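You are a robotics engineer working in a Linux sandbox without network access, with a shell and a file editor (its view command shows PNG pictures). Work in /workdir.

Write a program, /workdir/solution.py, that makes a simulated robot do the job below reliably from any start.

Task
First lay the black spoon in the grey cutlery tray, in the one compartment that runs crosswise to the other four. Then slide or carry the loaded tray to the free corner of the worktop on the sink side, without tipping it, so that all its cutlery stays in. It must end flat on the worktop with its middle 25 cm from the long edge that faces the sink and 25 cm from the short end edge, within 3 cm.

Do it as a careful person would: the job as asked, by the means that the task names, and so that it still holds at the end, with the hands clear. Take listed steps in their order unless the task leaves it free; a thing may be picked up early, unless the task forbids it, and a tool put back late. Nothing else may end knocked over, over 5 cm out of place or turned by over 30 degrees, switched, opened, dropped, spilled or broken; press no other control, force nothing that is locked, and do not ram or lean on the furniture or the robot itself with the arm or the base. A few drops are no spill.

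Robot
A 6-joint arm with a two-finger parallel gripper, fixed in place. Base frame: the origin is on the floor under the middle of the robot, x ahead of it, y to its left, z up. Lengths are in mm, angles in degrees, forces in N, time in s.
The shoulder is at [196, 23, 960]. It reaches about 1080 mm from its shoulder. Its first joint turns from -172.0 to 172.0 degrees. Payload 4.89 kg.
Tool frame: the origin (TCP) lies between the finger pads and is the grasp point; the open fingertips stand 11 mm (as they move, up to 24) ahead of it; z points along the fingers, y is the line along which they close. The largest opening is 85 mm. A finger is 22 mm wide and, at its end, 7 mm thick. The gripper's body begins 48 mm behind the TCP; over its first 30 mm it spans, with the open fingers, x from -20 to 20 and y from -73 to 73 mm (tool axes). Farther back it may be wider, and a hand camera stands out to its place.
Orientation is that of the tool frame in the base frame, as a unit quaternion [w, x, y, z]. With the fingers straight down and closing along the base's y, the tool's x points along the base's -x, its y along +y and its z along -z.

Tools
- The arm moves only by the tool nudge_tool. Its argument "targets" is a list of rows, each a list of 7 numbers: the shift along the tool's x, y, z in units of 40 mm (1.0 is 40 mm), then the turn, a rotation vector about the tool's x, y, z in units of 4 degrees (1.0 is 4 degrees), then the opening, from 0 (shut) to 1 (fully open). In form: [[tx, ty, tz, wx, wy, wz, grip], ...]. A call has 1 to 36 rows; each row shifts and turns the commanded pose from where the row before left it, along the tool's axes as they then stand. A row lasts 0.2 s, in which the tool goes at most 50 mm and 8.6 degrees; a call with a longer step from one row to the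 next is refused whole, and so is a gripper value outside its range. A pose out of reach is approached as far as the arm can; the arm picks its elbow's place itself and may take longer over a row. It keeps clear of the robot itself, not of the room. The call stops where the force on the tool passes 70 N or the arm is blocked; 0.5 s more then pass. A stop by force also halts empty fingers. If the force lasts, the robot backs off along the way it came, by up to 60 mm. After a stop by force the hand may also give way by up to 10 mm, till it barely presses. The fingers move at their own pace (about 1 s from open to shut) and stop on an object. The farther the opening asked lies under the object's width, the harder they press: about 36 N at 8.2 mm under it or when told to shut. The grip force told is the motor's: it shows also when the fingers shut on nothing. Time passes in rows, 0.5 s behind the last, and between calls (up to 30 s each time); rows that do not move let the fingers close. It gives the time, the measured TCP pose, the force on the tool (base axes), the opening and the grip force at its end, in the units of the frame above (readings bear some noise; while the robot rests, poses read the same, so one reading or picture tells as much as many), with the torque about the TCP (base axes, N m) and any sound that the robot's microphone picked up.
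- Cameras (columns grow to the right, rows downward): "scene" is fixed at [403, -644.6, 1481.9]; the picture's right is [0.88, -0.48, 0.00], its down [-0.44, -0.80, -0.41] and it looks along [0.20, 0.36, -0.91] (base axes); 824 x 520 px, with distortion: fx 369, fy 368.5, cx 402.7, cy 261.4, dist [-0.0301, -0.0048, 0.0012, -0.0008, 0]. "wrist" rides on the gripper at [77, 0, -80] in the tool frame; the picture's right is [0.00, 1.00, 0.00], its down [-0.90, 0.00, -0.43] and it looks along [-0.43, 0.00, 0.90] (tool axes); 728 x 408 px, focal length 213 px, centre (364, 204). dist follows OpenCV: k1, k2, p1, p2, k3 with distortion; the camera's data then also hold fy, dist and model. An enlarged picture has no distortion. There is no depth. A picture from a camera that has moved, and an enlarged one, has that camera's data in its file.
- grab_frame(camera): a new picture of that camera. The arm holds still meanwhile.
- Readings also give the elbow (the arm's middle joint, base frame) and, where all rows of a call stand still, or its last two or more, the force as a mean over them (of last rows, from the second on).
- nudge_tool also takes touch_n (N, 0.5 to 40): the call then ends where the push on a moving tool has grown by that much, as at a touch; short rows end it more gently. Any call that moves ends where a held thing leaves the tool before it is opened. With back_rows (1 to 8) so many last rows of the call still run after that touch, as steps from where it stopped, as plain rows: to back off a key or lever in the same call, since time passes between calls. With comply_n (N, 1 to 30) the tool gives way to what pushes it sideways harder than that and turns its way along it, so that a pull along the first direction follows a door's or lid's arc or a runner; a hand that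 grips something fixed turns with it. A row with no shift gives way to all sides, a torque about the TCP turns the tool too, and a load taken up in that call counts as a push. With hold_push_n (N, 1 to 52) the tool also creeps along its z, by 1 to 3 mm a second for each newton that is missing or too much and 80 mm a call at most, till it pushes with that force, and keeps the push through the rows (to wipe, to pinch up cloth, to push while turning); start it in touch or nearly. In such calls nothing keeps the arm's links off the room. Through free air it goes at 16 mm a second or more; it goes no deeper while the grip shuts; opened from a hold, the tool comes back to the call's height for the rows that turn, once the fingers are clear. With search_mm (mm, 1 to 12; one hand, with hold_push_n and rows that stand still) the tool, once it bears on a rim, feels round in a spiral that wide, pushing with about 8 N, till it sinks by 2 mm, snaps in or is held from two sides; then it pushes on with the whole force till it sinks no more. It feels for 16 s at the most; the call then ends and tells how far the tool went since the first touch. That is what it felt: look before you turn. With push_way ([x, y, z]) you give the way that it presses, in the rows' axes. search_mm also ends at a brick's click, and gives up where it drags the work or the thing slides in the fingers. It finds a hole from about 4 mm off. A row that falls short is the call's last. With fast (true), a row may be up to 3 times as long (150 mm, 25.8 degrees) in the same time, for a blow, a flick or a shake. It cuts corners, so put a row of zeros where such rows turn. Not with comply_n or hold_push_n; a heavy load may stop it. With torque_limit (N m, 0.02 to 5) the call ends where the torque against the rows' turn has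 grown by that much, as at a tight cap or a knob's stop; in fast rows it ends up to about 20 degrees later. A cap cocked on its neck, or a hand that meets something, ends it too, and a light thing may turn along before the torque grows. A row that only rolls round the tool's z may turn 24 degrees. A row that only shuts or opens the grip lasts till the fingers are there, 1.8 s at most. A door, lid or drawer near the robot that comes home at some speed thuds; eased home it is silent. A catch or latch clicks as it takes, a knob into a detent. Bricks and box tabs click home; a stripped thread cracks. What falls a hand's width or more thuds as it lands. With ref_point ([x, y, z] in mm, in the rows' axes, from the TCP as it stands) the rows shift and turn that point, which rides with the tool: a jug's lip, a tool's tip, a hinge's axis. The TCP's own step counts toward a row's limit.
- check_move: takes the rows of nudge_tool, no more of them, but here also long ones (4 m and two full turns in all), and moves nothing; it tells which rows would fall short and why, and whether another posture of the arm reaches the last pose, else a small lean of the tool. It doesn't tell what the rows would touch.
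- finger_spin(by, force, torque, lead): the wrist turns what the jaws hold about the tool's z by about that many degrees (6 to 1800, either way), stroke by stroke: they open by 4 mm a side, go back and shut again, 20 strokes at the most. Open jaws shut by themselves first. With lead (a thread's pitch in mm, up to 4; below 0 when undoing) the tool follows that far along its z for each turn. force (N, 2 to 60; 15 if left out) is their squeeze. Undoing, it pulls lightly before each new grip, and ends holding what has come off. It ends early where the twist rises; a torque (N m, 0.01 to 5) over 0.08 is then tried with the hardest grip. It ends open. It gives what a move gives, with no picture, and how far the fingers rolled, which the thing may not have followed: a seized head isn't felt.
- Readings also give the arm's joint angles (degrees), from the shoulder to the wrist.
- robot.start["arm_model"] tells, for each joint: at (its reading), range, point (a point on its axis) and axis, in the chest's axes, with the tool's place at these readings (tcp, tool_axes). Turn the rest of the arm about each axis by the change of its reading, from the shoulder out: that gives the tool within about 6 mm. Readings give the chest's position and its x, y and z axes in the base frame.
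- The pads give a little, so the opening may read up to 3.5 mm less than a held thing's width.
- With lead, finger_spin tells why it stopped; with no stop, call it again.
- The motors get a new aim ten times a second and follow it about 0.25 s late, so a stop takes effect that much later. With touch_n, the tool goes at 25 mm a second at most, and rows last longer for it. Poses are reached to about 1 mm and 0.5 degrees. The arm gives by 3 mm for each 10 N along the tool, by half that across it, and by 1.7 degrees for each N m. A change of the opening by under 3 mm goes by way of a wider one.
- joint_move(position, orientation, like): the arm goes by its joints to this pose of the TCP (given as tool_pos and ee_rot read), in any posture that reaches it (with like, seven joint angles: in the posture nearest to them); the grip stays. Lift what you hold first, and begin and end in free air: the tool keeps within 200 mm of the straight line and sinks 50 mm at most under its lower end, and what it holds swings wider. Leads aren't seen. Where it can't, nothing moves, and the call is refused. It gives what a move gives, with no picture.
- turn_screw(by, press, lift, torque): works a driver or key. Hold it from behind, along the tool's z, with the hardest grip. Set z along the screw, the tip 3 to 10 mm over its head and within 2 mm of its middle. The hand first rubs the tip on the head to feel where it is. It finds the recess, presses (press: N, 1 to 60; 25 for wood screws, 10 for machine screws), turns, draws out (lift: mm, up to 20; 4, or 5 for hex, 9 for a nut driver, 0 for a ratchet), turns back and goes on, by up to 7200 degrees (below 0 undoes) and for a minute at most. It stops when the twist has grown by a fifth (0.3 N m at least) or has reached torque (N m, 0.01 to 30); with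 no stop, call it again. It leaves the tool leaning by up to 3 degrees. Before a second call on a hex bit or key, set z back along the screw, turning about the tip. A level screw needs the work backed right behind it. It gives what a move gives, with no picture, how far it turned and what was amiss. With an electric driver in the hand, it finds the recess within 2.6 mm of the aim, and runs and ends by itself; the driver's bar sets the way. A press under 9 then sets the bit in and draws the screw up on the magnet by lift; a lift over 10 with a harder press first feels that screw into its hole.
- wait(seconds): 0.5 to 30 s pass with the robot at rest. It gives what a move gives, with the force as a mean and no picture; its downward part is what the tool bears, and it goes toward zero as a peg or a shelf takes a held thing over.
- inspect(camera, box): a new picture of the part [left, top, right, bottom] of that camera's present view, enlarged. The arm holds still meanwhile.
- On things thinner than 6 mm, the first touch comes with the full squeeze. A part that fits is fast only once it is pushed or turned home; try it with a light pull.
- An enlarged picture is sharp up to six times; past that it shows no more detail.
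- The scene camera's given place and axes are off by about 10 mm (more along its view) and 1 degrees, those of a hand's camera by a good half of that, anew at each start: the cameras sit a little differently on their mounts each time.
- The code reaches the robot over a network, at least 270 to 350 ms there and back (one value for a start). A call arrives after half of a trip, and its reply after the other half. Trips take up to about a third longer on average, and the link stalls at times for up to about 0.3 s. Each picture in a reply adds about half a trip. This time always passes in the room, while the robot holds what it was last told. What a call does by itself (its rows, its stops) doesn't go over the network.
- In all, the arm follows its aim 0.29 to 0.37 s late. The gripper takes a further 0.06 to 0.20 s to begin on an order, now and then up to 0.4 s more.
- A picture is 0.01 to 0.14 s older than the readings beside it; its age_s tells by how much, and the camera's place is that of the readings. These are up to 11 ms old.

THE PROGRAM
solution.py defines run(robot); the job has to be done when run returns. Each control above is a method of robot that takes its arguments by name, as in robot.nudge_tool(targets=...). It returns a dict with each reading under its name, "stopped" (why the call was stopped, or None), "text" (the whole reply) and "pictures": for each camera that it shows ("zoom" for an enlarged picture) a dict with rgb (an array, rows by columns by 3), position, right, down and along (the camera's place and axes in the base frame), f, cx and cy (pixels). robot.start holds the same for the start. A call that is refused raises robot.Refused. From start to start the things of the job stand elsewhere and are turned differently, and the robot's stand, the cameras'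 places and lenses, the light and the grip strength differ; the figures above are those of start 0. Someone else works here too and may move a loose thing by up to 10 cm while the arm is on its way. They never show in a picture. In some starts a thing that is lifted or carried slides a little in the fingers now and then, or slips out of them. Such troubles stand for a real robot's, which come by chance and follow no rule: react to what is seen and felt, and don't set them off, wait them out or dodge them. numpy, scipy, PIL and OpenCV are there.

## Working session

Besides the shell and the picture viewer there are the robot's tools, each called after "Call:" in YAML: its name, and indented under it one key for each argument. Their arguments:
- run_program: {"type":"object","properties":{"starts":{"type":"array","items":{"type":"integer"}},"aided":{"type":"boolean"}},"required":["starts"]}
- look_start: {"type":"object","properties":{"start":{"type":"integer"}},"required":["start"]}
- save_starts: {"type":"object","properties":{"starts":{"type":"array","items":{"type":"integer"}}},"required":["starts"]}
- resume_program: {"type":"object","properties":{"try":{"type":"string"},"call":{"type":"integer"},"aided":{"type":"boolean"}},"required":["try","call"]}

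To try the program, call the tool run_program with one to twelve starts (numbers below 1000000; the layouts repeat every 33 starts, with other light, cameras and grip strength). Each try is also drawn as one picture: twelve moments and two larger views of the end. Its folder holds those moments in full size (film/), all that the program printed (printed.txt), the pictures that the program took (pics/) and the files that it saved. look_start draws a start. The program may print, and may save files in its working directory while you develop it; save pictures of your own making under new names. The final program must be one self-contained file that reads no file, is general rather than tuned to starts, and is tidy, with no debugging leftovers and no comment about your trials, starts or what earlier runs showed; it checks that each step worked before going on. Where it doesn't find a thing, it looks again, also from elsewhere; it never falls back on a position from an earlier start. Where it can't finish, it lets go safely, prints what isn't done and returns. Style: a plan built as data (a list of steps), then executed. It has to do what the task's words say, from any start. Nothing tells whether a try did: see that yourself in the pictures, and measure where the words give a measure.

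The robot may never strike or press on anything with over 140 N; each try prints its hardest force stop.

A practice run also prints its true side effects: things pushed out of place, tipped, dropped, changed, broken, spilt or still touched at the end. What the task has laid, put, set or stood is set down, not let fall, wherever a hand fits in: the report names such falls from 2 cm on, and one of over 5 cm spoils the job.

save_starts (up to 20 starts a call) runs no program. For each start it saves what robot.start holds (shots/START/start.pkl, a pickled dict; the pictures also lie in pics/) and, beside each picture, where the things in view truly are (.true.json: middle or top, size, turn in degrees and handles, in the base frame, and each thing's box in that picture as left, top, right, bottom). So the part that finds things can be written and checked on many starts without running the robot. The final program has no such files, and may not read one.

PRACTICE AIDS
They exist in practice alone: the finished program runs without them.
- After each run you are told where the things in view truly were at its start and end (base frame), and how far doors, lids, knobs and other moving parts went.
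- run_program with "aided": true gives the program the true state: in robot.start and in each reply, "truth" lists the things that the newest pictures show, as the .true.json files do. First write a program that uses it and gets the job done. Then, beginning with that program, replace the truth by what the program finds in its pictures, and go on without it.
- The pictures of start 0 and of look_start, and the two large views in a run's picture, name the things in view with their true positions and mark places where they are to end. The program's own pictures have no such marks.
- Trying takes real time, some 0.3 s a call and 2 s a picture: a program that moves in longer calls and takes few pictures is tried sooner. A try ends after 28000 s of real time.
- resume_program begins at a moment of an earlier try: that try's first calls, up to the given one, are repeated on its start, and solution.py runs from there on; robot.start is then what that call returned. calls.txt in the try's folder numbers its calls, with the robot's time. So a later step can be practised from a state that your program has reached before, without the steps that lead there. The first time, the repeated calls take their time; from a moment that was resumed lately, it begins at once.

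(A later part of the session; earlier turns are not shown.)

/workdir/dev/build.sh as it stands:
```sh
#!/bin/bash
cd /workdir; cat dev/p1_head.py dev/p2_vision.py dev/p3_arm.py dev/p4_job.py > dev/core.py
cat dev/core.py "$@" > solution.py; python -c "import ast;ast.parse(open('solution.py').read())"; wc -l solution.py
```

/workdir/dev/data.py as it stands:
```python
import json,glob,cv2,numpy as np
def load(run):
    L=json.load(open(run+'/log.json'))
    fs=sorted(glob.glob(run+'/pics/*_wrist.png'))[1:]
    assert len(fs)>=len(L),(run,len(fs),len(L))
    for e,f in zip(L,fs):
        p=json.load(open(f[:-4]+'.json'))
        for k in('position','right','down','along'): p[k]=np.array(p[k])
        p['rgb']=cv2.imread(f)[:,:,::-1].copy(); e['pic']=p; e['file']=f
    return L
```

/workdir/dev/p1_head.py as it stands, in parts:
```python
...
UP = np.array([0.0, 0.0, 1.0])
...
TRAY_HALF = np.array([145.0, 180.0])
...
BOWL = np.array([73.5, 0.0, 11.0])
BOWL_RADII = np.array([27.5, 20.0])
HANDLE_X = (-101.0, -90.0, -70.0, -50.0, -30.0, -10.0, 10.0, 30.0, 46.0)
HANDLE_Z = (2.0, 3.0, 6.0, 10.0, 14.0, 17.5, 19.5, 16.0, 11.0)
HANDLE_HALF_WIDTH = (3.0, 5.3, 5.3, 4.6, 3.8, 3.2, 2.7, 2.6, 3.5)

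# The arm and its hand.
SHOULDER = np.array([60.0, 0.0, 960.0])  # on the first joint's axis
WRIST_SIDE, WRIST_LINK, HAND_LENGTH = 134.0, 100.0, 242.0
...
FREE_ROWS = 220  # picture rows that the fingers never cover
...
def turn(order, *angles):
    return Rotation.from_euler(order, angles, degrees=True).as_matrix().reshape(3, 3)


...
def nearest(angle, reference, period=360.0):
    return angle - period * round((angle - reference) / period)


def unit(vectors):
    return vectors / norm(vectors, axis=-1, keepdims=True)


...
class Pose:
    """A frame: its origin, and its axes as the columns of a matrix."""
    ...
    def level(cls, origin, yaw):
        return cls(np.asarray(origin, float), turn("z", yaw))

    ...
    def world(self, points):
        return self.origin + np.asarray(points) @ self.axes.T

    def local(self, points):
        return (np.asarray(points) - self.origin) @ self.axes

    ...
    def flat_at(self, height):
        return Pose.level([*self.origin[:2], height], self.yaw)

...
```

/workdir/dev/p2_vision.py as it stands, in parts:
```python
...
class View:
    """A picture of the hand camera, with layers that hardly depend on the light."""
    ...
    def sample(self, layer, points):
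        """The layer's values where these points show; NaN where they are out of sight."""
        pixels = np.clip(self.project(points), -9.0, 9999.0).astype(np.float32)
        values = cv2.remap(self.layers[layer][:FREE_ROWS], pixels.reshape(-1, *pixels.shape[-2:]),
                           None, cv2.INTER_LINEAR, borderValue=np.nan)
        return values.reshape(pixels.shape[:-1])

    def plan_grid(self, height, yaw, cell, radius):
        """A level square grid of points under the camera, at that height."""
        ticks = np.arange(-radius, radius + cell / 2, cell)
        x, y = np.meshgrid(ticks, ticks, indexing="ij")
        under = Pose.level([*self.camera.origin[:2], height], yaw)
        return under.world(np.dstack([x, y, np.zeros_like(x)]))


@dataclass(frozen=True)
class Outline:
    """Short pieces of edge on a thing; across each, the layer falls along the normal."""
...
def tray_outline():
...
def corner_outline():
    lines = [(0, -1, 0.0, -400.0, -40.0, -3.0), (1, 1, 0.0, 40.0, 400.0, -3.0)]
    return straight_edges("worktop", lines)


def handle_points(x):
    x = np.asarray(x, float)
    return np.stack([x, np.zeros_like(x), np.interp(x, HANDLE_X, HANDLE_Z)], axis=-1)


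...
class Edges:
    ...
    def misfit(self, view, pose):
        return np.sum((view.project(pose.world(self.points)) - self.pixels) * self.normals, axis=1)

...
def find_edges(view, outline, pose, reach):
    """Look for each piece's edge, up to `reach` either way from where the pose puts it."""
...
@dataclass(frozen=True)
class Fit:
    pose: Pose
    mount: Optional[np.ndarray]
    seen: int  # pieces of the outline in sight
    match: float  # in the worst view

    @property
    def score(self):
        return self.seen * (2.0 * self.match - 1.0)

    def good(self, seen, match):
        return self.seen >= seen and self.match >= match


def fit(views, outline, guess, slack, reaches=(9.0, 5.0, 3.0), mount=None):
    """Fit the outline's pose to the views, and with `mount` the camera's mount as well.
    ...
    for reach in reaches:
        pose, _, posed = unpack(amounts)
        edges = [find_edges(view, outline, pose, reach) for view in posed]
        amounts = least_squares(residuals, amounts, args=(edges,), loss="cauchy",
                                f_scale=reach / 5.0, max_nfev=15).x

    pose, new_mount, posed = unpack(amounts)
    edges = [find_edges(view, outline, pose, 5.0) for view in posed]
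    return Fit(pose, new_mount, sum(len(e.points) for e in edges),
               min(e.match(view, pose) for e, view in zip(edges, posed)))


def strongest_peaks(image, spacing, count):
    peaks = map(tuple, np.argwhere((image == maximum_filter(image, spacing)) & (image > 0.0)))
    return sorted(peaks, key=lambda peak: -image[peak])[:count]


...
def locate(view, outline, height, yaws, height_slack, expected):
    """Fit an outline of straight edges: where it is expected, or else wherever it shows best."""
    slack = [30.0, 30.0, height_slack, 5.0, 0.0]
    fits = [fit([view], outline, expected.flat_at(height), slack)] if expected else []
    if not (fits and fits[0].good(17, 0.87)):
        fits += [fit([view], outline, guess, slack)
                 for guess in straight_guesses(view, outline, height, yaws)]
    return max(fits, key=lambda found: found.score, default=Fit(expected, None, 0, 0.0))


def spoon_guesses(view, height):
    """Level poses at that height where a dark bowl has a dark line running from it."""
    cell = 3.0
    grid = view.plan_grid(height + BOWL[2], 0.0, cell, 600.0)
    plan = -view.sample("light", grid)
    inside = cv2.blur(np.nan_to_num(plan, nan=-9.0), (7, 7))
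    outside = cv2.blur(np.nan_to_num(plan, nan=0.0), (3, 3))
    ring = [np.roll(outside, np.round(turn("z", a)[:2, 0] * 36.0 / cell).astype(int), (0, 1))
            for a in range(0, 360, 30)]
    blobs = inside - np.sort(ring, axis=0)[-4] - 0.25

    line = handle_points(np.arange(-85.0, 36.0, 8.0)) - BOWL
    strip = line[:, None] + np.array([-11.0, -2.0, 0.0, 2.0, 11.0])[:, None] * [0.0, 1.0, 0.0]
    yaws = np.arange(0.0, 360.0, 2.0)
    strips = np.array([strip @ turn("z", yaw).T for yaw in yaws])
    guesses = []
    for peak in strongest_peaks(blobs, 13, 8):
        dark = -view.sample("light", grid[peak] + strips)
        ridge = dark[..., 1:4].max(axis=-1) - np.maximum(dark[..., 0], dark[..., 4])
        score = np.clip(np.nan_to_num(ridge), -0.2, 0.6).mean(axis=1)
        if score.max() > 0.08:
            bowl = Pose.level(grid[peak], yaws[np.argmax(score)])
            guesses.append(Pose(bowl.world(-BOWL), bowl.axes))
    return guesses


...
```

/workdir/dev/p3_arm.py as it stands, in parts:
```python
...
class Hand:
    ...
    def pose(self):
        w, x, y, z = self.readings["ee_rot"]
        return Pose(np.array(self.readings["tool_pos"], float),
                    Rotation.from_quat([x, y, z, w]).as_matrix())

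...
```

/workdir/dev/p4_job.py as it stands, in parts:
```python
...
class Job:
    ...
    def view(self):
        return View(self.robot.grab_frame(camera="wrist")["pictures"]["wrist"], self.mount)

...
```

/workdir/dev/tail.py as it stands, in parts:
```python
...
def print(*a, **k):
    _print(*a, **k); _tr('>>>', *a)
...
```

```bash
cd /workdir; cp -r dev dev_bak_013 2>/dev/null; python - <<'E'
import re
p='dev/p2_vision.py'; s=open(p).read()
a=s.index('def handle_points(x):'); b=s.index('@dataclass(frozen=True)\nclass Edges')
s=s[:a]+'''def handle_points(frame, x):
    x = np.asarray(x, float)
    return frame.world(np.stack([x, np.zeros_like(x), np.interp(x, HANDLE_X, HANDLE_Z)], axis=-1))


@dataclass(frozen=True)
class Lie(Outline):
    """The spoon's outline from above, for one way of resting on a surface."""
    frame: Pose  # the spoon's own frame, from the surface
    inner: np.ndarray  # for each piece, a point within the outline


def spoon_outline(roll, pitch, height):
    frame = Pose(height * UP, turn("YX", pitch, roll))
    _, flat, edgewise = frame.axes[1]
    x = np.tile(np.arange(-88.0, 40.0, 11.0), 2)
    middle = handle_points(frame, x)
    outward = unit(np.cross(UP, handle_points(frame, x + 1.0) - middle))
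    outward[len(x) // 2:] *= -1.0
    half_width = np.hypot(flat * np.interp(x, HANDLE_X, HANDLE_HALF_WIDTH), 1.5 * edgewise)

    around = np.radians(np.arange(-135.0, 136.0, 18.0))
    circle = np.column_stack([np.cos(around), np.sin(around), np.zeros_like(around)])
    bulge = BOWL[2] * edgewise * (circle[:, 1] * edgewise < 0.0)
    radii = np.ones_like(circle) * BOWL_RADII[0]
    radii[:, 1] = np.hypot(BOWL_RADII[1] * flat, bulge)
    rim = frame.world(BOWL) + circle * radii
    centre = rim.mean(axis=0)

    points = np.vstack([middle + half_width[:, None] * outward, rim])
    return Lie("spoon", points, np.vstack([outward, unit(circle / radii)]), np.zeros(len(points)),
               6.0, 0.06, False, frame, np.vstack([middle, centre + 0.7 * (rim - centre)]))


TRAY, CORNER = tray_outline(), corner_outline()
LIES = [spoon_outline(*way) for way in SPOON_RESTS]


'''+s[b:]
s=s.replace('''class Fit:
    pose: Pose
''','''class Fit:
    outline: Outline
    pose: Pose
''')
s=s.replace("return Fit(pose, new_mount,","return Fit(outline, pose, new_mount,")
s=s.replace("default=Fit(expected, None, 0, 0.0))","default=Fit(outline, expected, None, 0, 0.0))")
a=s.index('def spoon_guesses(view, height):')
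s=s[:a]+'''def dark_blobs(view, height):
    """The points at that height that show as a dark patch, about as large as the spoon's bowl."""
    cell = 3.0
    grid = view.plan_grid(height, 0.0, cell, 600.0)
    plan = -view.sample("light", grid)
    inside = cv2.blur(np.nan_to_num(plan, nan=-9.0), (7, 7))
    outside = cv2.blur(np.nan_to_num(plan, nan=0.0), (3, 3))
    ring = [np.roll(outside, np.round(turn("z", a)[:2, 0] * 36.0 / cell).astype(int), (0, 1))
            for a in range(0, 360, 30)]
    blobs = inside - np.sort(ring, axis=0)[-4] - 0.25
    return [grid[peak] for peak in strongest_peaks(blobs, 13, 8)]


def spoon_guesses(view, lie, height):
    """Level poses at that height where a dark bowl has a dark line running from it."""
    bowl = lie.points[-16:].mean(axis=0) * [0, 1, 1] + [BOWL[0], 0, 0]
    line = handle_points(lie.frame, np.arange(-85.0, 36.0, 8.0)) - bowl
    strip = line[:, None] + np.array([-11.0, -2.0, 0.0, 2.0, 11.0])[:, None] * [0.0, 1.0, 0.0]
    turns = [turn("z", yaw) for yaw in range(0, 360, 2)]
    strips = np.array([strip @ axes.T for axes in turns])
    for blob in dark_blobs(view, height + bowl[2]):
        dark = -view.sample("light", blob + strips)
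        ridge = dark[..., 1:4].max(axis=-1) - np.maximum(dark[..., 0], dark[..., 4])
        score = np.clip(np.nan_to_num(ridge), -0.2, 0.6).mean(axis=1)
        if score.max() > 0.08:
            axes = turns[np.argmax(score)]
            yield Pose(blob - axes @ bowl, axes)


def spoon_contrast(view, found):
    """How much darker than its surroundings the spoon is, along most of its outline."""
    lie = found.outline
    inside, outside = (view.sample("light", found.pose.world(points))
                       for points in (lie.inner, lie.points + 6.0 * lie.normals))
    steps = (outside - inside)[np.isfinite(outside - inside)]
    return np.percentile(steps, 25) if len(steps) else 0.0


def sight_spoon(view, height):
    """The fits of a black spoon that rests at that height, the best first."""
    fits = [fit([view], lie, guess, [15.0, 15.0, 0.0, 8.0, 0.0])
            for lie in LIES for guess in spoon_guesses(view, lie, height)]
    fits = [f for f in fits if f.good(25, 0.65) and spoon_contrast(view, f) > 0.42]
    return sorted(fits, key=lambda found: -found.score)

'''
open(p,'w').write(s)
p='dev/p1_head.py'; s=open(p).read()
s=s.replace('''HANDLE_HALF_WIDTH = (3.0, 5.3, 5.3, 4.6, 3.8, 3.2, 2.7, 2.6, 3.5)
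''','''HANDLE_HALF_WIDTH = (3.0, 5.3, 5.3, 4.6, 3.8, 3.2, 2.7, 2.6, 3.5)
# It rests upright, upside down or against a wall on either side: roll, pitch, its frame's height.
SPOON_RESTS = ((0.0, 0.0, 0.0), (180.0, 5.7, 21.5), (78.0, -4.5, 11.5), (-78.0, -4.5, 11.5))
''')
open(p,'w').write(s)
E
cat dev/p1_head.py dev/p2_vision.py > dev/vis.py
cat > dev/t_lie.py <<'E'
import sys; sys.path.insert(0,'dev')
from vis import *
from data import load; from sheet import sheet
import time
np.set_printoptions(precision=1,suppress=True,linewidth=200)
for l in LIES: print(handle_points(l.frame,[-101,-70,-50,-30,-10,10,30,46])[:,2], l.frame.world([BOWL+[0,20,0],BOWL-[0,20,0],BOWL+[27.5,0,0]])[:,2])
def tp(e):
    t=e['truth']['black spoon']; return Pose.level([*t['centre'][:2],918],t['yaw']),t['tilt']
for run,idx in (('013_start8',(31,41,51)),('013_start12',(27,37,47,21,22,23)),('013_start2',(24,25,26,30,31,32)),('013_start6',(26,27,28))):
    L=load('runs/'+run)
    for i in idx:
        e=L[i]; v=View(e['pic'],np.array(L[-1]['mount'])); t,tilt=tp(e); print(run,i,tilt); t0=time.time()
        for k,lie in enumerate(LIES):
            for g in spoon_guesses(v,lie,914.):
                f=fit([v],lie,g,[15,15,0,8,0]); c=float(spoon_contrast(v,f))
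                if f.match>.6 and c>.15: print('    ',k,(f.pose.origin-t.origin).round(0),round(nearest(f.pose.yaw-t.yaw,0)),f.seen,round(f.match,2),round(c,2))
        print('   time',round(time.time()-t0,2))
E
python dev/t_lie.py
```

```text
[ 2.   6.  10.  14.  17.5 19.5 16.  11. ] [11. 11. 11.]
[29.5 22.5 16.5 10.5  5.1  1.1  2.6  6. ] [3.3 3.3 0.5]
[ 4.   7.3  9.6 12.  14.3 16.3 17.2 17.4] [39.   0.  21.7]
[ 4.   7.3  9.6 12.  14.3 16.3 17.2 17.4] [ 0.  39.  21.7]
013_start8 31 71
     0 [-126.   83.   -4.] -100 40 0.62 0.24
     2 [-1. 10. -4.] 0 40 0.92 0.6
   time 1.13
013_start8 41 71
     2 [-1. 10. -4.] 0 40 0.98 0.61
     2 [-42. -27.  -4.] -179 40 0.65 0.2
   time 1.09
013_start8 51 71
     0 [-126.   56.   -4.] -100 40 0.65 0.26
     2 [-1. 11. -4.] 0 40 0.98 0.63
     2 [-42. -26.  -4.] -179 40 0.68 0.22
   time 1.12
013_start12 27 86
     0 [-142.  232.   -4.] 78 40 0.68 0.29
     0 [116. 243.  -4.] 87 40 0.65 0.22
     1 [124. 226.  -4.] 77 40 0.62 0.25
     2 [ 1. 10. -4.] 2 40 0.92 0.56
     3 [137.  48.  -4.] -175 24 0.88 0.4
   time 1.39
013_start12 37 86
     0 [120. 208.  -4.] 82 40 0.82 0.24
     0 [-15. 126.  -4.] 86 40 0.62 0.38
     1 [124. 217.  -4.] 80 40 0.72 0.22
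     2 [ 2. 11. -4.] 2 40 0.9 0.37
   time 1.35
013_start12 47 86
     0 [117. 245.  -4.] 85 40 0.72 0.15
     0 [-15. 123.  -4.] 88 40 0.65 0.19
     0 [ 53. 142.  -4.] 83 40 0.62 0.25
     2 [ 0. 11. -4.] 1 40 0.95 0.5
   time 1.48
013_start12 21 0
     0 [-2. -0. -4.] 0 40 0.98 1.07
     0 [141. 228.  -4.] 96 40 0.7 0.22
     0 [ 71. 217.  -4.] 96 40 0.7 0.22
     1 [ 0.  0. -4.] 1 40 0.82 1.0
     1 [145. 246.  -4.] 91 40 0.68 0.21
   time 1.52
013_start12 22 0
     0 [-1. -0. -4.] 0 40 1.0 1.14
     0 [-0. -0. -4.] 0 40 0.98 1.04
     0 [ 72. 214.  -4.] 96 40 0.62 0.23
     0 [ 74. 155.  -4.] 96 40 0.62 0.27
     1 [ 2.  0. -4.] 2 40 0.72 1.01
   time 1.45
013_start12 23 0
     0 [-1. -1. -4.] 0 40 1.0 0.94
     0 [ 73. 193.  -4.] -87 40 0.65 0.51
     1 [ 2. -1. -4.] 0 40 0.95 0.94
     2 [ -7. 137.  -4.] 105 40 0.62 0.22
     3 [ 1. 15. -4.] -175 40 0.65 0.3
   time 1.35
013_start2 24 174
     0 [-4. -6. -4.] 2 28 0.79 1.04
     1 [-1. -0. -4.] 0 28 1.0 1.36
     2 [-5. 12. -4.] -2 26 0.65 0.6
   time 1.23
013_start2 25 174
     0 [-6. -3. -4.] -1 40 0.72 0.71
     1 [-1. -1. -4.] 0 40 1.0 1.02
     2 [-10.  13.  -4.] -1 40 0.72 0.3
     3 [ 0. 13. -4.] -178 40 0.68 0.43
   time 1.29
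013_start2 26 174
     0 [-6. -2. -4.] -1 40 0.92 1.2
     1 [-1. -2. -4.] 0 40 1.0 1.19
   time 1.45
013_start2 30 174
     0 [-6. -1. -4.] 0 40 1.0 1.04
     1 [-1. -1. -4.] 0 40 1.0 1.11
     2 [ 14. -20.  -4.] 174 40 0.65 0.21
   time 1.21
013_start2 31 174
     0 [-6. -1. -4.] -2 40 0.88 0.75
     1 [-1. -0. -4.] 0 40 0.98 0.95
   time 1.16
013_start2 32 174
     0 [-7. -1. -4.] 0 40 1.0 1.29
     1 [-1. -1. -4.] 0 40 1.0 1.24
     3 [-2. 13. -4.] -177 40 0.62 0.26
   time 1.32
013_start6 26 174
     0 [ 2. -0. -4.] 1 40 1.0 1.18
     1 [-0.  0. -4.] 0 40 1.0 1.24
   time 1.33
013_start6 27 174
     0 [ 3. -0. -4.] 2 40 0.88 1.03
     1 [-0.  0. -4.] 1 40 1.0 1.14
     3 [ 9. 13. -4.] 0 40 0.62 0.53
   time 1.63
013_start6 28 174
     0 [ 3. -0. -4.] 0 40 1.0 1.37
     1 [-0. -0. -4.] 0 40 1.0 1.34
   time 1.57
```

```bash
cd /workdir; cat > dev/t_fp.py <<'E'
import sys; sys.path.insert(0,'dev')
import os; os.environ['OMP_NUM_THREADS']='1'; os.environ['OPENBLAS_NUM_THREADS']='1'
from vis import *
from data import load
import glob,pickle
from multiprocessing import Pool
cv2.setNumThreads(1)
def work(run):
    out=[]
    try: L=load(run)
    except Exception as ex: print(run,ex); return out
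    n=0
    for i,e in enumerate(L):
        if 'black spoon' not in e['truth']: continue
        if e['name'] not in ('find_spoon','check_spoon','find_tray','check_tray','draw_spoon_clear','measure_spoon'): continue
        if run.endswith(('013_start8','013_start12')) and i>45: continue
        t=e['truth']['black spoon']; v=View(e['pic'],np.array(L[-1]['mount']))
        for k,lie in enumerate(LIES):
            for g in spoon_guesses(v,lie,914.):
                f=fit([v],lie,g,[15,15,0,8,0])
                if f.match<.55 or f.seen<25: continue
                ins,outs=(v.sample('light',f.pose.world(p)) for p in (lie.inner,lie.points+6*lie.normals))
                st=outs-ins
                if not np.isfinite(st[-16:]).any() or not np.isfinite(st[:-16]).any(): continue
                d=norm(f.pose.origin[:2]-t['centre'][:2]); dy=abs(nearest(f.pose.yaw-t['yaw'],0))
                out.append((run[5:],i,e['name'],k,t['tilt'],d,dy,f.seen,f.match,float(spoon_contrast(v,f)),np.nanmedian(st[-16:]),np.nanmedian(st[:-16]),np.nanmedian(ins[-16:]),float(np.median(v.layers['light'][:220])),float(np.percentile(v.layers['light'][:220],1))))
    return out
if __name__=='__main__':
    runs=[r for r in sorted(glob.glob('runs/*')) if os.path.exists(r+'/log.json') and r[5:8] in ('006','007','010','011','013')]
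    with Pool(os.cpu_count()) as p: R=sum(p.map(work,runs,1),[])
    pickle.dump(R,open('dev/fp.pkl','wb')); print(len(R))
E
nproc; time python dev/t_fp.py
```

```text
2
3228
real	4m33.725s
user	8m36.785s
sys	0m7.927s
```

```bash
cd /workdir; cat > dev/t_fp2.py <<'E'
import pickle,numpy as np,cv2
R=pickle.load(open('dev/fp.pkl','rb'))
def right(r):
    k,tilt=r[3],r[4]
    return r[5]<45 and r[6]<12 and ((k==0 and tilt<40) or (k==1 and tilt>140) or (k==2 and 50<tilt<130))
P=[r for r in R if right(r)]; N=[r for r in R if r[5]>70]
print(len(P),len(N))
im=np.full((520,1560,3),255,np.uint8)
def pl(ox,fx,fy,xr,yr):
    for S,c in ((N,(0,0,255)),(P,(0,160,0)),([r for r in P if r[3]==2],(255,0,0))):
        for r in S:
            x=(fx(r)-xr[0])/(xr[1]-xr[0]); y=(fy(r)-yr[0])/(yr[1]-yr[0])
            cv2.circle(im,(int(ox+20+480*np.clip(x,0,1)),int(500-480*np.clip(y,0,1))),2,c,-1)
    for t in np.linspace(0,1,6):
        cv2.putText(im,'%.2f'%(xr[0]+t*(xr[1]-xr[0])),(int(ox+5+480*t),515),0,.4,(0,0,0)); cv2.putText(im,'%.2f'%(yr[0]+t*(yr[1]-yr[0])),(ox,int(500-480*t)),0,.4,(0,0,0))
pl(0,lambda r:r[8],lambda r:r[9],(.5,1),(0,2))
pl(520,lambda r:r[10],lambda r:r[11],(0,2.5),(0,2))
pl(1040,lambda r:r[13]-r[12],lambda r:r[9],(0,3),(0,2))
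cv2.imwrite('dev/m.png',im)
for r in sorted([r for r in N if r[8]>=.65],key=lambda r:-r[9])[:25]: print(r[:5],np.round(r[5:],2))
print()
for r in sorted(P,key=lambda r:r[9])[:25]: print(r[:5],np.round(r[5:],2))
E
python dev/t_fp2.py
```

```text
287 1774
('011_start22', 16, 'find_spoon', 1, 0) [104.56  91.09  40.     0.65   0.76   1.07   1.03   2.7    4.74   3.17]
('011_start17', 24, 'check_spoon', 1, 0) [98.47 84.61 40.    0.68  0.63  1.01  0.96  2.43  4.64  2.89]
('011_start17', 22, 'check_spoon', 1, 0) [97.97 86.91 40.    0.78  0.55  1.27  0.74  2.67  4.68  3.47]
('011_start17', 30, 'check_spoon', 0, 0) [101.21  86.87  40.     0.75   0.55   1.07   0.71   2.65   4.82   2.97]
('013_start12', 23, 'find_spoon', 0, 0) [205.79  87.4   40.     0.65   0.51   0.77   0.67   4.01   4.64   3.18]
('011_start19', 1, 'find_tray', 1, 0) [404.71  68.67  40.     0.75   0.45   0.49   0.95   3.93   4.64   3.64]
('013_start5', 31, 'check_spoon', 1, 0) [92.94 83.97 40.    0.7   0.43  1.    0.67  2.46  4.58  2.52]
('011_start17', 16, 'find_spoon', 0, 0) [4.9577e+02 7.9600e+01 2.6000e+01 6.5000e-01 4.1000e-01 6.3000e-01
 4.2000e-01 4.1400e+00 4.7000e+00 3.5500e+00]
('013_start5', 28, 'check_tray', 0, 0) [181.12  86.14  40.     0.72   0.4    0.51   0.52   3.75   4.35   3.23]
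('013_start5', 29, 'check_spoon', 0, 0) [181.08  86.14  40.     0.75   0.39   0.52   0.49   3.82   4.41   3.3 ]
('013_start5', 30, 'check_spoon', 0, 0) [243.76  90.26  40.     0.78   0.39   0.54   0.46   3.89   4.51   3.19]
('013_start8', 40, 'find_tray', 0, 71) [257.31  76.73  40.     0.68   0.39   0.37   0.43   3.93   4.35   3.52]
('011_start1', 1, 'find_tray', 1, 0) [4.0845e+02 1.3867e+02 3.6000e+01 6.9000e-01 3.9000e-01 3.9000e-01
 4.4000e-01 4.2600e+00 4.6300e+00 3.6800e+00]
('011_start1', 15, 'find_spoon', 0, 0) [296.16  77.85  40.     0.72   0.39   0.58   0.65   4.23   5.02   3.51]
('013_start12', 36, 'find_tray', 0, 86) [174.12  97.23  40.     0.68   0.39   0.48   0.42   3.87   4.59   3.58]
('013_start8', 35, 'check_spoon', 0, 71) [203.93  81.62  40.     0.72   0.39   0.48   0.74   3.94   4.49   3.45]
('013_start8', 35, 'check_spoon', 1, 71) [152.84  78.24  40.     0.68   0.39   0.45   0.71   4.15   4.49   3.45]
('011_start19', 1, 'find_tray', 0, 0) [4.0753e+02 7.1900e+01 4.0000e+01 7.8000e-01 3.8000e-01 4.4000e-01
 9.6000e-01 3.8900e+00 4.6400e+00 3.6400e+00]
('013_start8', 35, 'check_spoon', 3, 71) [141.74  82.82  40.     0.65   0.38   0.61   0.45   3.89   4.49   3.45]
('013_start8', 30, 'check_spoon', 0, 71) [176.41  98.35  40.     0.65   0.38   0.42   0.4    3.8    4.4    3.59]
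('013_start12', 45, 'find_spoon', 3, 86) [119.7   72.3   40.     0.72   0.37   0.8    0.77   3.97   4.56   3.76]
('013_start12', 15, 'find_spoon', 1, 0) [257.55  80.6   40.     0.65   0.37   0.45   0.79   4.33   4.71   3.66]
('013_start12', 40, 'find_spoon', 1, 86) [112.82  99.3   40.     0.72   0.37   0.28   1.02   4.09   4.7    3.69]
('011_start7', 2, 'find_tray', 0, 0) [4.2058e+02 7.5570e+01 4.0000e+01 7.2000e-01 3.7000e-01 6.9000e-01
 4.1000e-01 3.8300e+00 4.5100e+00 3.4700e+00]
('011_start15', 9, 'find_spoon', 0, 0) [273.53  75.47  32.     0.69   0.37   0.61   0.46   4.26   5.1    3.28]

('013_start8', 1, 'find_tray', 0, 0) [22.66  0.92 40.    0.57  0.12  0.37  0.93  3.32  4.37  3.5 ]
('013_start8', 2, 'find_tray', 0, 0) [24.1   1.87 40.    0.6   0.14  0.37  0.85  3.61  4.44  3.6 ]
('013_start6', 13, 'find_tray', 0, 0) [29.33  0.72 35.    0.57  0.15  0.75  1.31  3.77  4.93  3.74]
('013_start12', 44, 'find_spoon', 2, 86) [44.48  8.9  40.    0.55  0.18  0.32  0.35  3.83  4.62  3.5 ]
('013_start8', 27, 'find_spoon', 0, 5) [ 5.42  0.27 40.    0.85  0.31  1.1   1.    2.73  4.37  3.03]
('013_start6', 1, 'find_tray', 0, 0) [28.13  1.39 34.    0.59  0.32  0.9   1.44  3.41  4.9   3.7 ]
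('013_start12', 37, 'find_spoon', 2, 86) [10.91  1.96 40.    0.9   0.37  1.26  0.38  3.13  4.67  3.68]
('011_start15', 15, 'find_spoon', 0, 0) [19.02  0.1  40.    0.72  0.38  0.36  2.01  3.03  5.19  3.3 ]
('013_start8', 42, 'find_spoon', 2, 71) [13.58  4.33 40.    0.7   0.38  1.17  0.8   2.81  4.82  3.45]
('013_start8', 23, 'find_tray', 0, 5) [ 5.69  0.61 40.    0.9   0.39  0.99  1.08  3.26  4.41  3.44]
('013_start5', 10, 'find_spoon', 0, 0) [19.1   0.12 40.    0.72  0.45  0.44  1.65  3.5   4.91  3.35]
('011_start22', 14, 'find_spoon', 0, 0) [19.35  2.6  32.    0.72  0.46  0.52  0.76  2.78  4.9   3.1 ]
('013_start12', 26, 'find_tray', 2, 86) [ 9.3   0.81 40.    0.88  0.47  1.38  0.65  3.19  4.65  3.63]
('013_start12', 36, 'find_tray', 2, 86) [12.62  1.45 40.    0.95  0.49  1.17  0.63  3.23  4.59  3.58]
('013_start8', 22, 'find_tray', 0, 5) [12.72  0.77 40.    0.92  0.51  0.89  1.12  3.14  4.38  3.44]
('011_start1', 9, 'find_spoon', 0, 0) [20.59  0.33 40.    0.68  0.53  0.48  1.81  3.27  4.94  3.83]
('013_start8', 21, 'find_tray', 0, 5) [12.17  0.94 40.    0.9   0.54  0.9   1.1   3.07  4.39  3.47]
('013_start8', 20, 'find_tray', 0, 5) [13.09  0.84 40.    0.9   0.55  0.92  1.12  3.27  4.46  3.54]
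('013_start8', 24, 'find_tray', 0, 5) [13.01  0.68 40.    0.9   0.56  0.94  1.07  3.22  4.36  3.42]
('013_start12', 27, 'find_spoon', 2, 86) [10.44  1.59 40.    0.92  0.56  1.32  0.63  2.87  4.57  3.56]
('013_start12', 44, 'find_spoon', 2, 86) [10.86  1.53 40.    0.82  0.59  1.45  1.11  3.07  4.62  3.5 ]
('013_start8', 32, 'check_spoon', 2, 71) [14.74  4.45 40.    0.7   0.6   1.25  0.75  2.75  4.87  3.54]
('013_start8', 31, 'check_spoon', 2, 71) [10.59  0.16 40.    0.92  0.6   1.75  0.62  2.53  4.58  3.55]
('013_start8', 41, 'find_spoon', 2, 71) [10.51  0.21 40.    0.98  0.61  1.84  0.63  2.54  4.61  3.59]
('010_start0', 12, 'find_tray', 0, 0) [ 0.73  0.83 38.    0.87  0.65  1.93  0.77  3.04  4.74  3.58]
```

View /workdir/dev/m.png

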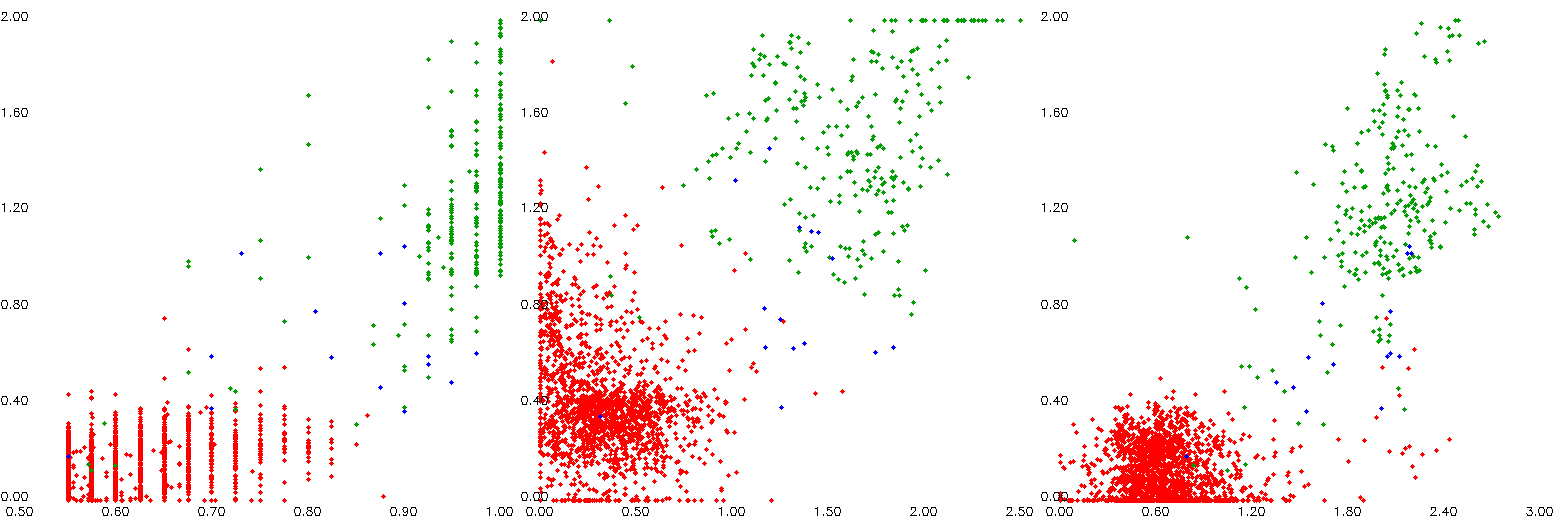

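```bash
cd /workdir; python - <<'E'
p='dev/p2_vision.py'; s=open(p).read()
a=s.index('@dataclass(frozen=True)\nclass Lie'); b=s.index('TRAY, CORNER = ')
s=s[:a]+'''@dataclass(frozen=True)
class Lie(Outline):
    """The spoon's outline from above, for one way of resting on a surface."""
    frame: Pose  # the spoon's own frame, from the surface
    spine: np.ndarray  # points along the handle's middle
    bowl: np.ndarray  # points within the bowl


def spoon_outline(roll, pitch, height):
    frame = Pose(height * UP, turn("YX", pitch, roll))
    _, flat, edgewise = frame.axes[1]
    x = np.arange(-88.0, 40.0, 11.0)
    spine = handle_points(frame, x)
    left = unit(np.cross(UP, handle_points(frame, x + 1.0) - spine))
    half = np.hypot(flat * np.interp(x, HANDLE_X, HANDLE_HALF_WIDTH), 1.5 * edgewise)[:, None]

    around = np.radians(np.arange(-135.0, 136.0, 18.0))
    circle = np.column_stack([np.cos(around), np.sin(around), np.zeros_like(around)])
    radii = np.full_like(circle, BOWL_RADII[0])
    radii[:, 1] = np.hypot(flat * BOWL_RADII[1], BOWL[2] * edgewise * (edgewise * around < 0.0))
    rim = frame.world(BOWL) + circle * radii

    points = np.vstack([spine + half * left, spine - half * left, rim])
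    return Lie("spoon", points, np.vstack([left, -left, unit(circle / radii)]),
               np.zeros(len(points)), 6.0, 0.06, False,
               frame, spine, 0.7 * rim + 0.3 * rim.mean(axis=0))


'''+s[b:]
a=s.index('def spoon_guesses(')
s=s[:a]+'''def spoon_guesses(view, lie, height):
    """Level poses at that height where a dark bowl has a dark line running from it."""
    bowl = lie.bowl.mean(axis=0)
    strip = lie.spine[:, None] - bowl + [[0.0, y, 0.0] for y in (-11.0, -2.0, 0.0, 2.0, 11.0)]
    turns = [turn("z", yaw) for yaw in range(0, 360, 2)]
    strips = np.array([strip @ axes.T for axes in turns])
    for blob in dark_blobs(view, height + bowl[2]):
        dark = -view.sample("light", blob + strips)
        ridge = dark[..., 1:4].max(axis=-1) - np.maximum(dark[..., 0], dark[..., 4])
        score = np.clip(np.nan_to_num(ridge), -0.2, 0.6).mean(axis=1)
        if score.max() > 0.08:
            axes = turns[np.argmax(score)]
            yield Pose(blob - axes @ bowl, axes)


def looks_black(view, found):
    """Whether a fitted spoon is darker than what lies round it, along most of its outline."""
    lie = found.outline
    spine, bowl, outside = (view.sample("light", found.pose.world(points))
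                            for points in (lie.spine, lie.bowl, lie.points + 6.0 * lie.normals))
    black_bowl = np.mean(bowl < np.median(view.layers["light"][:FREE_ROWS]) - 1.1) >= 0.5
    steps = outside - np.concatenate([spine, spine, bowl])
    return np.mean(steps[np.isfinite(steps)] > (0.25 if black_bowl else 0.55)) >= 0.75


def sight_spoon(view, height):
    """The fits of a black spoon that rests at that height."""
    fits = [fit([view], lie, guess, [15.0, 15.0, 0.0, 8.0, 0.0])
            for lie in LIES for guess in spoon_guesses(view, lie, height)]
    return [found for found in fits if found.good(25, 0.65) and looks_black(view, found)]

'''
s=s.replace('''def dark_blobs(view, height):''','''def dark_blobs(view, height):''')
open(p,'w').write(s)
E
cat dev/p1_head.py dev/p2_vision.py > dev/vis.py
cat > dev/t_ms.py <<'E'
import sys; sys.path.insert(0,'dev')
import os; os.environ['OMP_NUM_THREADS']='1'; os.environ['OPENBLAS_NUM_THREADS']='1'
from vis import *
from data import load
import glob,pickle,time
from multiprocessing import Pool
cv2.setNumThreads(1)
np.set_printoptions(precision=1,suppress=True,linewidth=200)
def work(run):
    out=[]; L=load(run)
    ms=[i for i,e in enumerate(L) if 'measure_spoon' in e.get('stack',[])]
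    for i in ms[::2]:
        e=L[i+1]; t=e['truth']['black spoon']; views=[View(L[j]['pic'],np.array(L[j]['mount'])) for j in (i,i+1)]
        tr=e['truth']['cutlery tray']; tray=Pose.level([*tr['centre'][:2],914],tr['yaw']-180); level=e['level']
        t0=time.time()
        sights=[f for h in (0,22,45) for f in sight_spoon(views[1],level+h)]
        free=[fit(views,f.outline,f.pose,[15,15,15,5,10]) for f in sights]
        surf=level+4*(np.min(TRAY_HALF-np.abs(tray.local(t['centre'])[:2]))>11)
        flat=[fit(views,f.outline,f.pose.flat_at(surf),[15,15,0,5,0]) for f in free]
        def rms(f):
            m=np.concatenate([np.minimum(np.abs(e.misfit(v,f.pose))/e.scale+9*~e.found,3) for v in views for e in [find_edges(v,f.outline,f.pose,5.)]]); return m.mean()
        row=[]
        for S in (flat,free):
            for lie in LIES:
                c=[f for f in S if f.outline is lie]
                row.append('%.2f/%.2f'%(max(f.match for f in c),min(map(rms,c))) if c else '    -    ')
            row.append('|')
        out.append('%-12s %2d tilt %3d z %d  '%(run[5:],i,t['tilt'],t['centre'][2])+' '.join(row)+' %d %.1fs'%(len(sights),time.time()-t0))
    return out
if __name__=='__main__':
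    runs=[r for r in sorted(glob.glob('runs/*')) if os.path.exists(r+'/log.json') and r[5:8] in sys.argv[1:]]
    with Pool(2) as p: print('\n'.join(sum(p.map(work,runs,1),[])))
E
time python dev/t_ms.py 010 011 013
```

```text
010_start0   14 tilt   0 z 925  0.95/0.98 0.62/1.49 0.70/1.77     -     | 0.95/0.95 0.65/1.41 0.70/1.63     -     | 5 8.3s
010_start0   21 tilt   0 z 929  0.95/0.80 0.65/1.46     -         -     | 0.95/0.79 0.68/1.30     -         -     | 4 10.3s
010_start0   29 tilt   0 z 929  0.95/0.74 0.70/1.33     -         -     | 0.95/0.71 0.78/1.24     -         -     | 4 9.2s
011_start1    9 tilt   0 z 925  0.97/0.56 0.72/1.06     -         -     | 0.97/0.46 0.75/1.04     -         -     | 2 6.1s
011_start1   15 tilt   0 z 925  1.00/0.44 0.72/1.13     -         -     | 1.00/0.40 0.72/0.93     -         -     | 6 10.1s
011_start1   21 tilt   0 z 929  0.97/0.51 0.72/1.11 0.56/1.85     -     | 0.97/0.49 0.75/0.94 0.57/1.86     -     | 6 10.7s
011_start1   28 tilt   0 z 929  0.95/0.59 0.72/1.09 0.55/1.91     -     | 0.95/0.51 0.72/0.97 0.60/1.67     -     | 7 9.3s
011_start15   9 tilt   0 z 925  1.00/0.32 0.90/1.22     -     0.50/2.15 | 0.95/0.54 1.00/0.81     -     0.53/1.92 | 4 7.9s
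011_start15  15 tilt   0 z 925  1.00/0.38 0.97/1.16     -         -     | 0.97/0.35 1.00/0.80     -         -     | 5 7.8s
011_start15  19 tilt   0 z 925  1.00/0.30 0.95/1.02 0.63/1.41     -     | 1.00/0.28 1.00/0.68 0.75/1.23     -     | 9 7.4s
011_start15  25 tilt   0 z 929  1.00/0.33 0.90/1.12     -         -     | 1.00/0.30 1.00/0.73     -         -     | 4 7.6s
011_start15  31 tilt   0 z 929  1.00/0.30 0.95/1.15     -         -     | 1.00/0.27 1.00/0.73     -         -     | 5 5.4s
011_start15  41 tilt   0 z 929  1.00/0.34 0.65/1.28     -     0.53/2.03 | 1.00/0.33 0.80/0.88     -     0.53/1.88 | 7 7.2s
011_start17  11 tilt   0 z 925  1.00/0.44 0.60/1.59     -         -     | 1.00/0.42 0.68/1.47     -         -     | 3 6.4s
011_start17  17 tilt   0 z 925  1.00/0.43     -         -     0.62/1.73 | 1.00/0.42     -         -     0.60/1.70 | 3 6.2s
011_start17  23 tilt   0 z 929  1.00/0.41 0.88/1.08     -         -     | 1.00/0.40 0.95/0.87     -         -     | 4 6.8s
011_start17  30 tilt   0 z 929  0.95/0.47 0.70/1.24 0.42/2.02     -     | 0.95/0.47 0.93/1.03 0.55/1.94     -     | 8 7.7s
011_start19  11 tilt   0 z 925  1.00/0.52 0.75/1.12     -         -     | 1.00/0.48 0.72/1.03     -         -     | 6 5.2s
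011_start19  17 tilt   0 z 929  1.00/0.47 0.97/0.90     -         -     | 1.00/0.38 1.00/0.73     -         -     | 6 6.0s
011_start19  24 tilt   0 z 929  0.97/0.55 0.70/1.13     -         -     | 0.97/0.51 0.75/0.93     -         -     | 6 5.5s
011_start22   9 tilt   0 z 925  0.93/0.80 0.47/1.73     -         -     | 0.93/0.78 0.50/1.73     -         -     | 4 5.1s
011_start22  17 tilt   0 z 929  1.00/0.45 0.88/1.25 0.50/2.02     -     | 1.00/0.44 0.90/0.91 0.55/1.93     -     | 8 6.7s
011_start22  23 tilt   0 z 929  1.00/0.46 0.47/1.92     -         -     | 1.00/0.45 0.47/1.93     -         -     | 5 6.6s
011_start22  30 tilt   0 z 929  1.00/0.43 0.80/1.24     -         -     | 1.00/0.41 0.82/0.94     -         -     | 5 6.4s
011_start7   11 tilt   0 z 925  1.00/0.41 0.75/1.21 0.62/1.89     -     | 1.00/0.39 0.80/1.09 0.55/1.78     -     | 8 7.7s
011_start7   17 tilt   0 z 929  0.95/0.44 0.68/1.24     -         -     | 0.95/0.42 0.75/0.96     -         -     | 6 4.9s
011_start7   24 tilt   0 z 929  0.97/0.42 0.70/1.25     -         -     | 0.97/0.41 0.68/0.99     -         -     | 6 7.0s
013_start12  10 tilt   0 z 925  0.97/0.39 0.57/1.97     -     0.45/2.13 | 0.90/0.64 0.55/1.72     -     0.50/2.03 | 3 3.1s
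013_start12  16 tilt   0 z 925  0.97/0.41 0.70/1.10     -         -     | 0.95/0.38 0.75/0.92     -         -     | 7 6.8s
013_start12  22 tilt   0 z 929  0.97/0.47 0.62/1.18     -     0.50/2.02 | 0.97/0.40 0.72/0.95     -     0.53/1.87 | 6 7.7s
013_start2   11 tilt   0 z 925  0.95/0.93 0.90/1.08     -         -     | 0.93/0.88 0.85/1.05     -         -     | 5 5.9s
013_start2   17 tilt   0 z 925  0.93/0.94 0.80/1.24 0.61/1.76     -     | 0.88/0.97 0.80/1.18 0.57/1.88     -     | 4 6.9s
013_start2   25 tilt 174 z 930  0.68/1.38 0.97/0.68     -         -     | 0.70/1.15 1.00/0.62     -         -     | 6 7.8s
013_start2   31 tilt 174 z 930  0.70/1.41 0.97/0.73     -         -     | 0.78/1.01 0.97/0.64     -         -     | 6 7.4s
013_start2   37 tilt 174 z 930  0.70/1.42 0.97/0.70 0.47/1.98     -     | 0.82/1.04 0.97/0.61 0.50/1.92     -     | 7 7.6s
013_start2   41 tilt 174 z 930  0.72/1.40 0.97/0.73 0.53/1.97     -     | 0.85/0.98 0.97/0.64 0.50/1.93     -     | 7 7.0s
013_start2   49 tilt 174 z 930  0.82/1.32 0.97/0.73     -         -     | 0.90/1.05 0.93/0.70     -         -     | 6 8.5s
013_start5   10 tilt   0 z 925  1.00/0.59 0.65/1.26     -         -     | 0.97/0.58 0.65/1.17     -         -     | 4 3.7s
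013_start5   17 tilt   0 z 925  1.00/0.32 0.65/1.23     -         -     | 1.00/0.32 0.72/0.93     -         -     | 6 6.1s
013_start5   23 tilt   0 z 929  0.93/0.43 0.60/1.25     -         -     | 0.93/0.43 0.65/1.00     -         -     | 4 6.6s
013_start5   31 tilt   0 z 929  0.93/0.53 0.55/1.36     -         -     | 0.93/0.51 0.70/1.10     -         -     | 6 8.1s
013_start6    9 tilt   0 z 925  1.00/0.66 0.93/0.99     -         -     | 1.00/0.62 0.95/0.91     -         -     | 5 6.8s
013_start6   15 tilt   0 z 925  1.00/0.65 0.97/0.87     -         -     | 1.00/0.60 0.97/0.82     -         -     | 6 6.5s
013_start6   21 tilt  17 z 946  0.57/1.39 0.45/1.37     -         -     | 0.95/0.81 0.95/0.95     -         -     | 6 6.9s
013_start6   27 tilt 174 z 930  0.62/1.31 1.00/0.67     -         -     | 0.80/1.03 1.00/0.64     -         -     | 6 6.8s
013_start6   33 tilt 174 z 930  0.65/1.26 1.00/0.65     -         -     | 0.82/0.99 1.00/0.63     -         -     | 6 5.1s
013_start6   37 tilt 174 z 930  0.70/1.27 1.00/0.66     -         -     | 0.82/0.98 1.00/0.61     -         -     | 6 6.1s
013_start6   45 tilt 174 z 930  0.70/1.27 0.97/0.70     -         -     | 0.82/1.08 0.97/0.69     -         -     | 6 7.0s
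013_start8   10 tilt   0 z 925  0.95/0.82     -         -         -     | 0.93/0.86     -         -         -     | 1 6.5s
013_start8   16 tilt   0 z 925  0.95/0.85 0.95/0.93     -         -     | 0.97/0.81 0.97/0.85     -         -     | 3 4.2s
013_start8   26 tilt   5 z 968  0.40/1.76 0.35/1.79     -         -     | 0.95/0.81 0.87/1.08     -         -     | 6 5.7s
013_start9   10 tilt   0 z 925  1.00/0.55 0.70/1.29     -         -     | 1.00/0.54 0.75/1.04     -         -     | 6 6.0s
013_start9   16 tilt  21 z 951  0.50/1.33 0.40/1.63     -         -     | 1.00/0.70 0.90/1.10     -         -     | 6 5.3s
013_start9   22 tilt   0 z 929  0.97/0.48 0.78/1.21     -         -     | 0.97/0.46 0.78/0.92     -         -     | 4 6.0s
013_start9   30 tilt   0 z 929  1.00/0.42 0.72/1.28     -         -     | 1.00/0.41 0.78/0.95     -         -     | 6 7.1s
real	3m21.167s
user	6m11.357s
sys	0m5.319s
```

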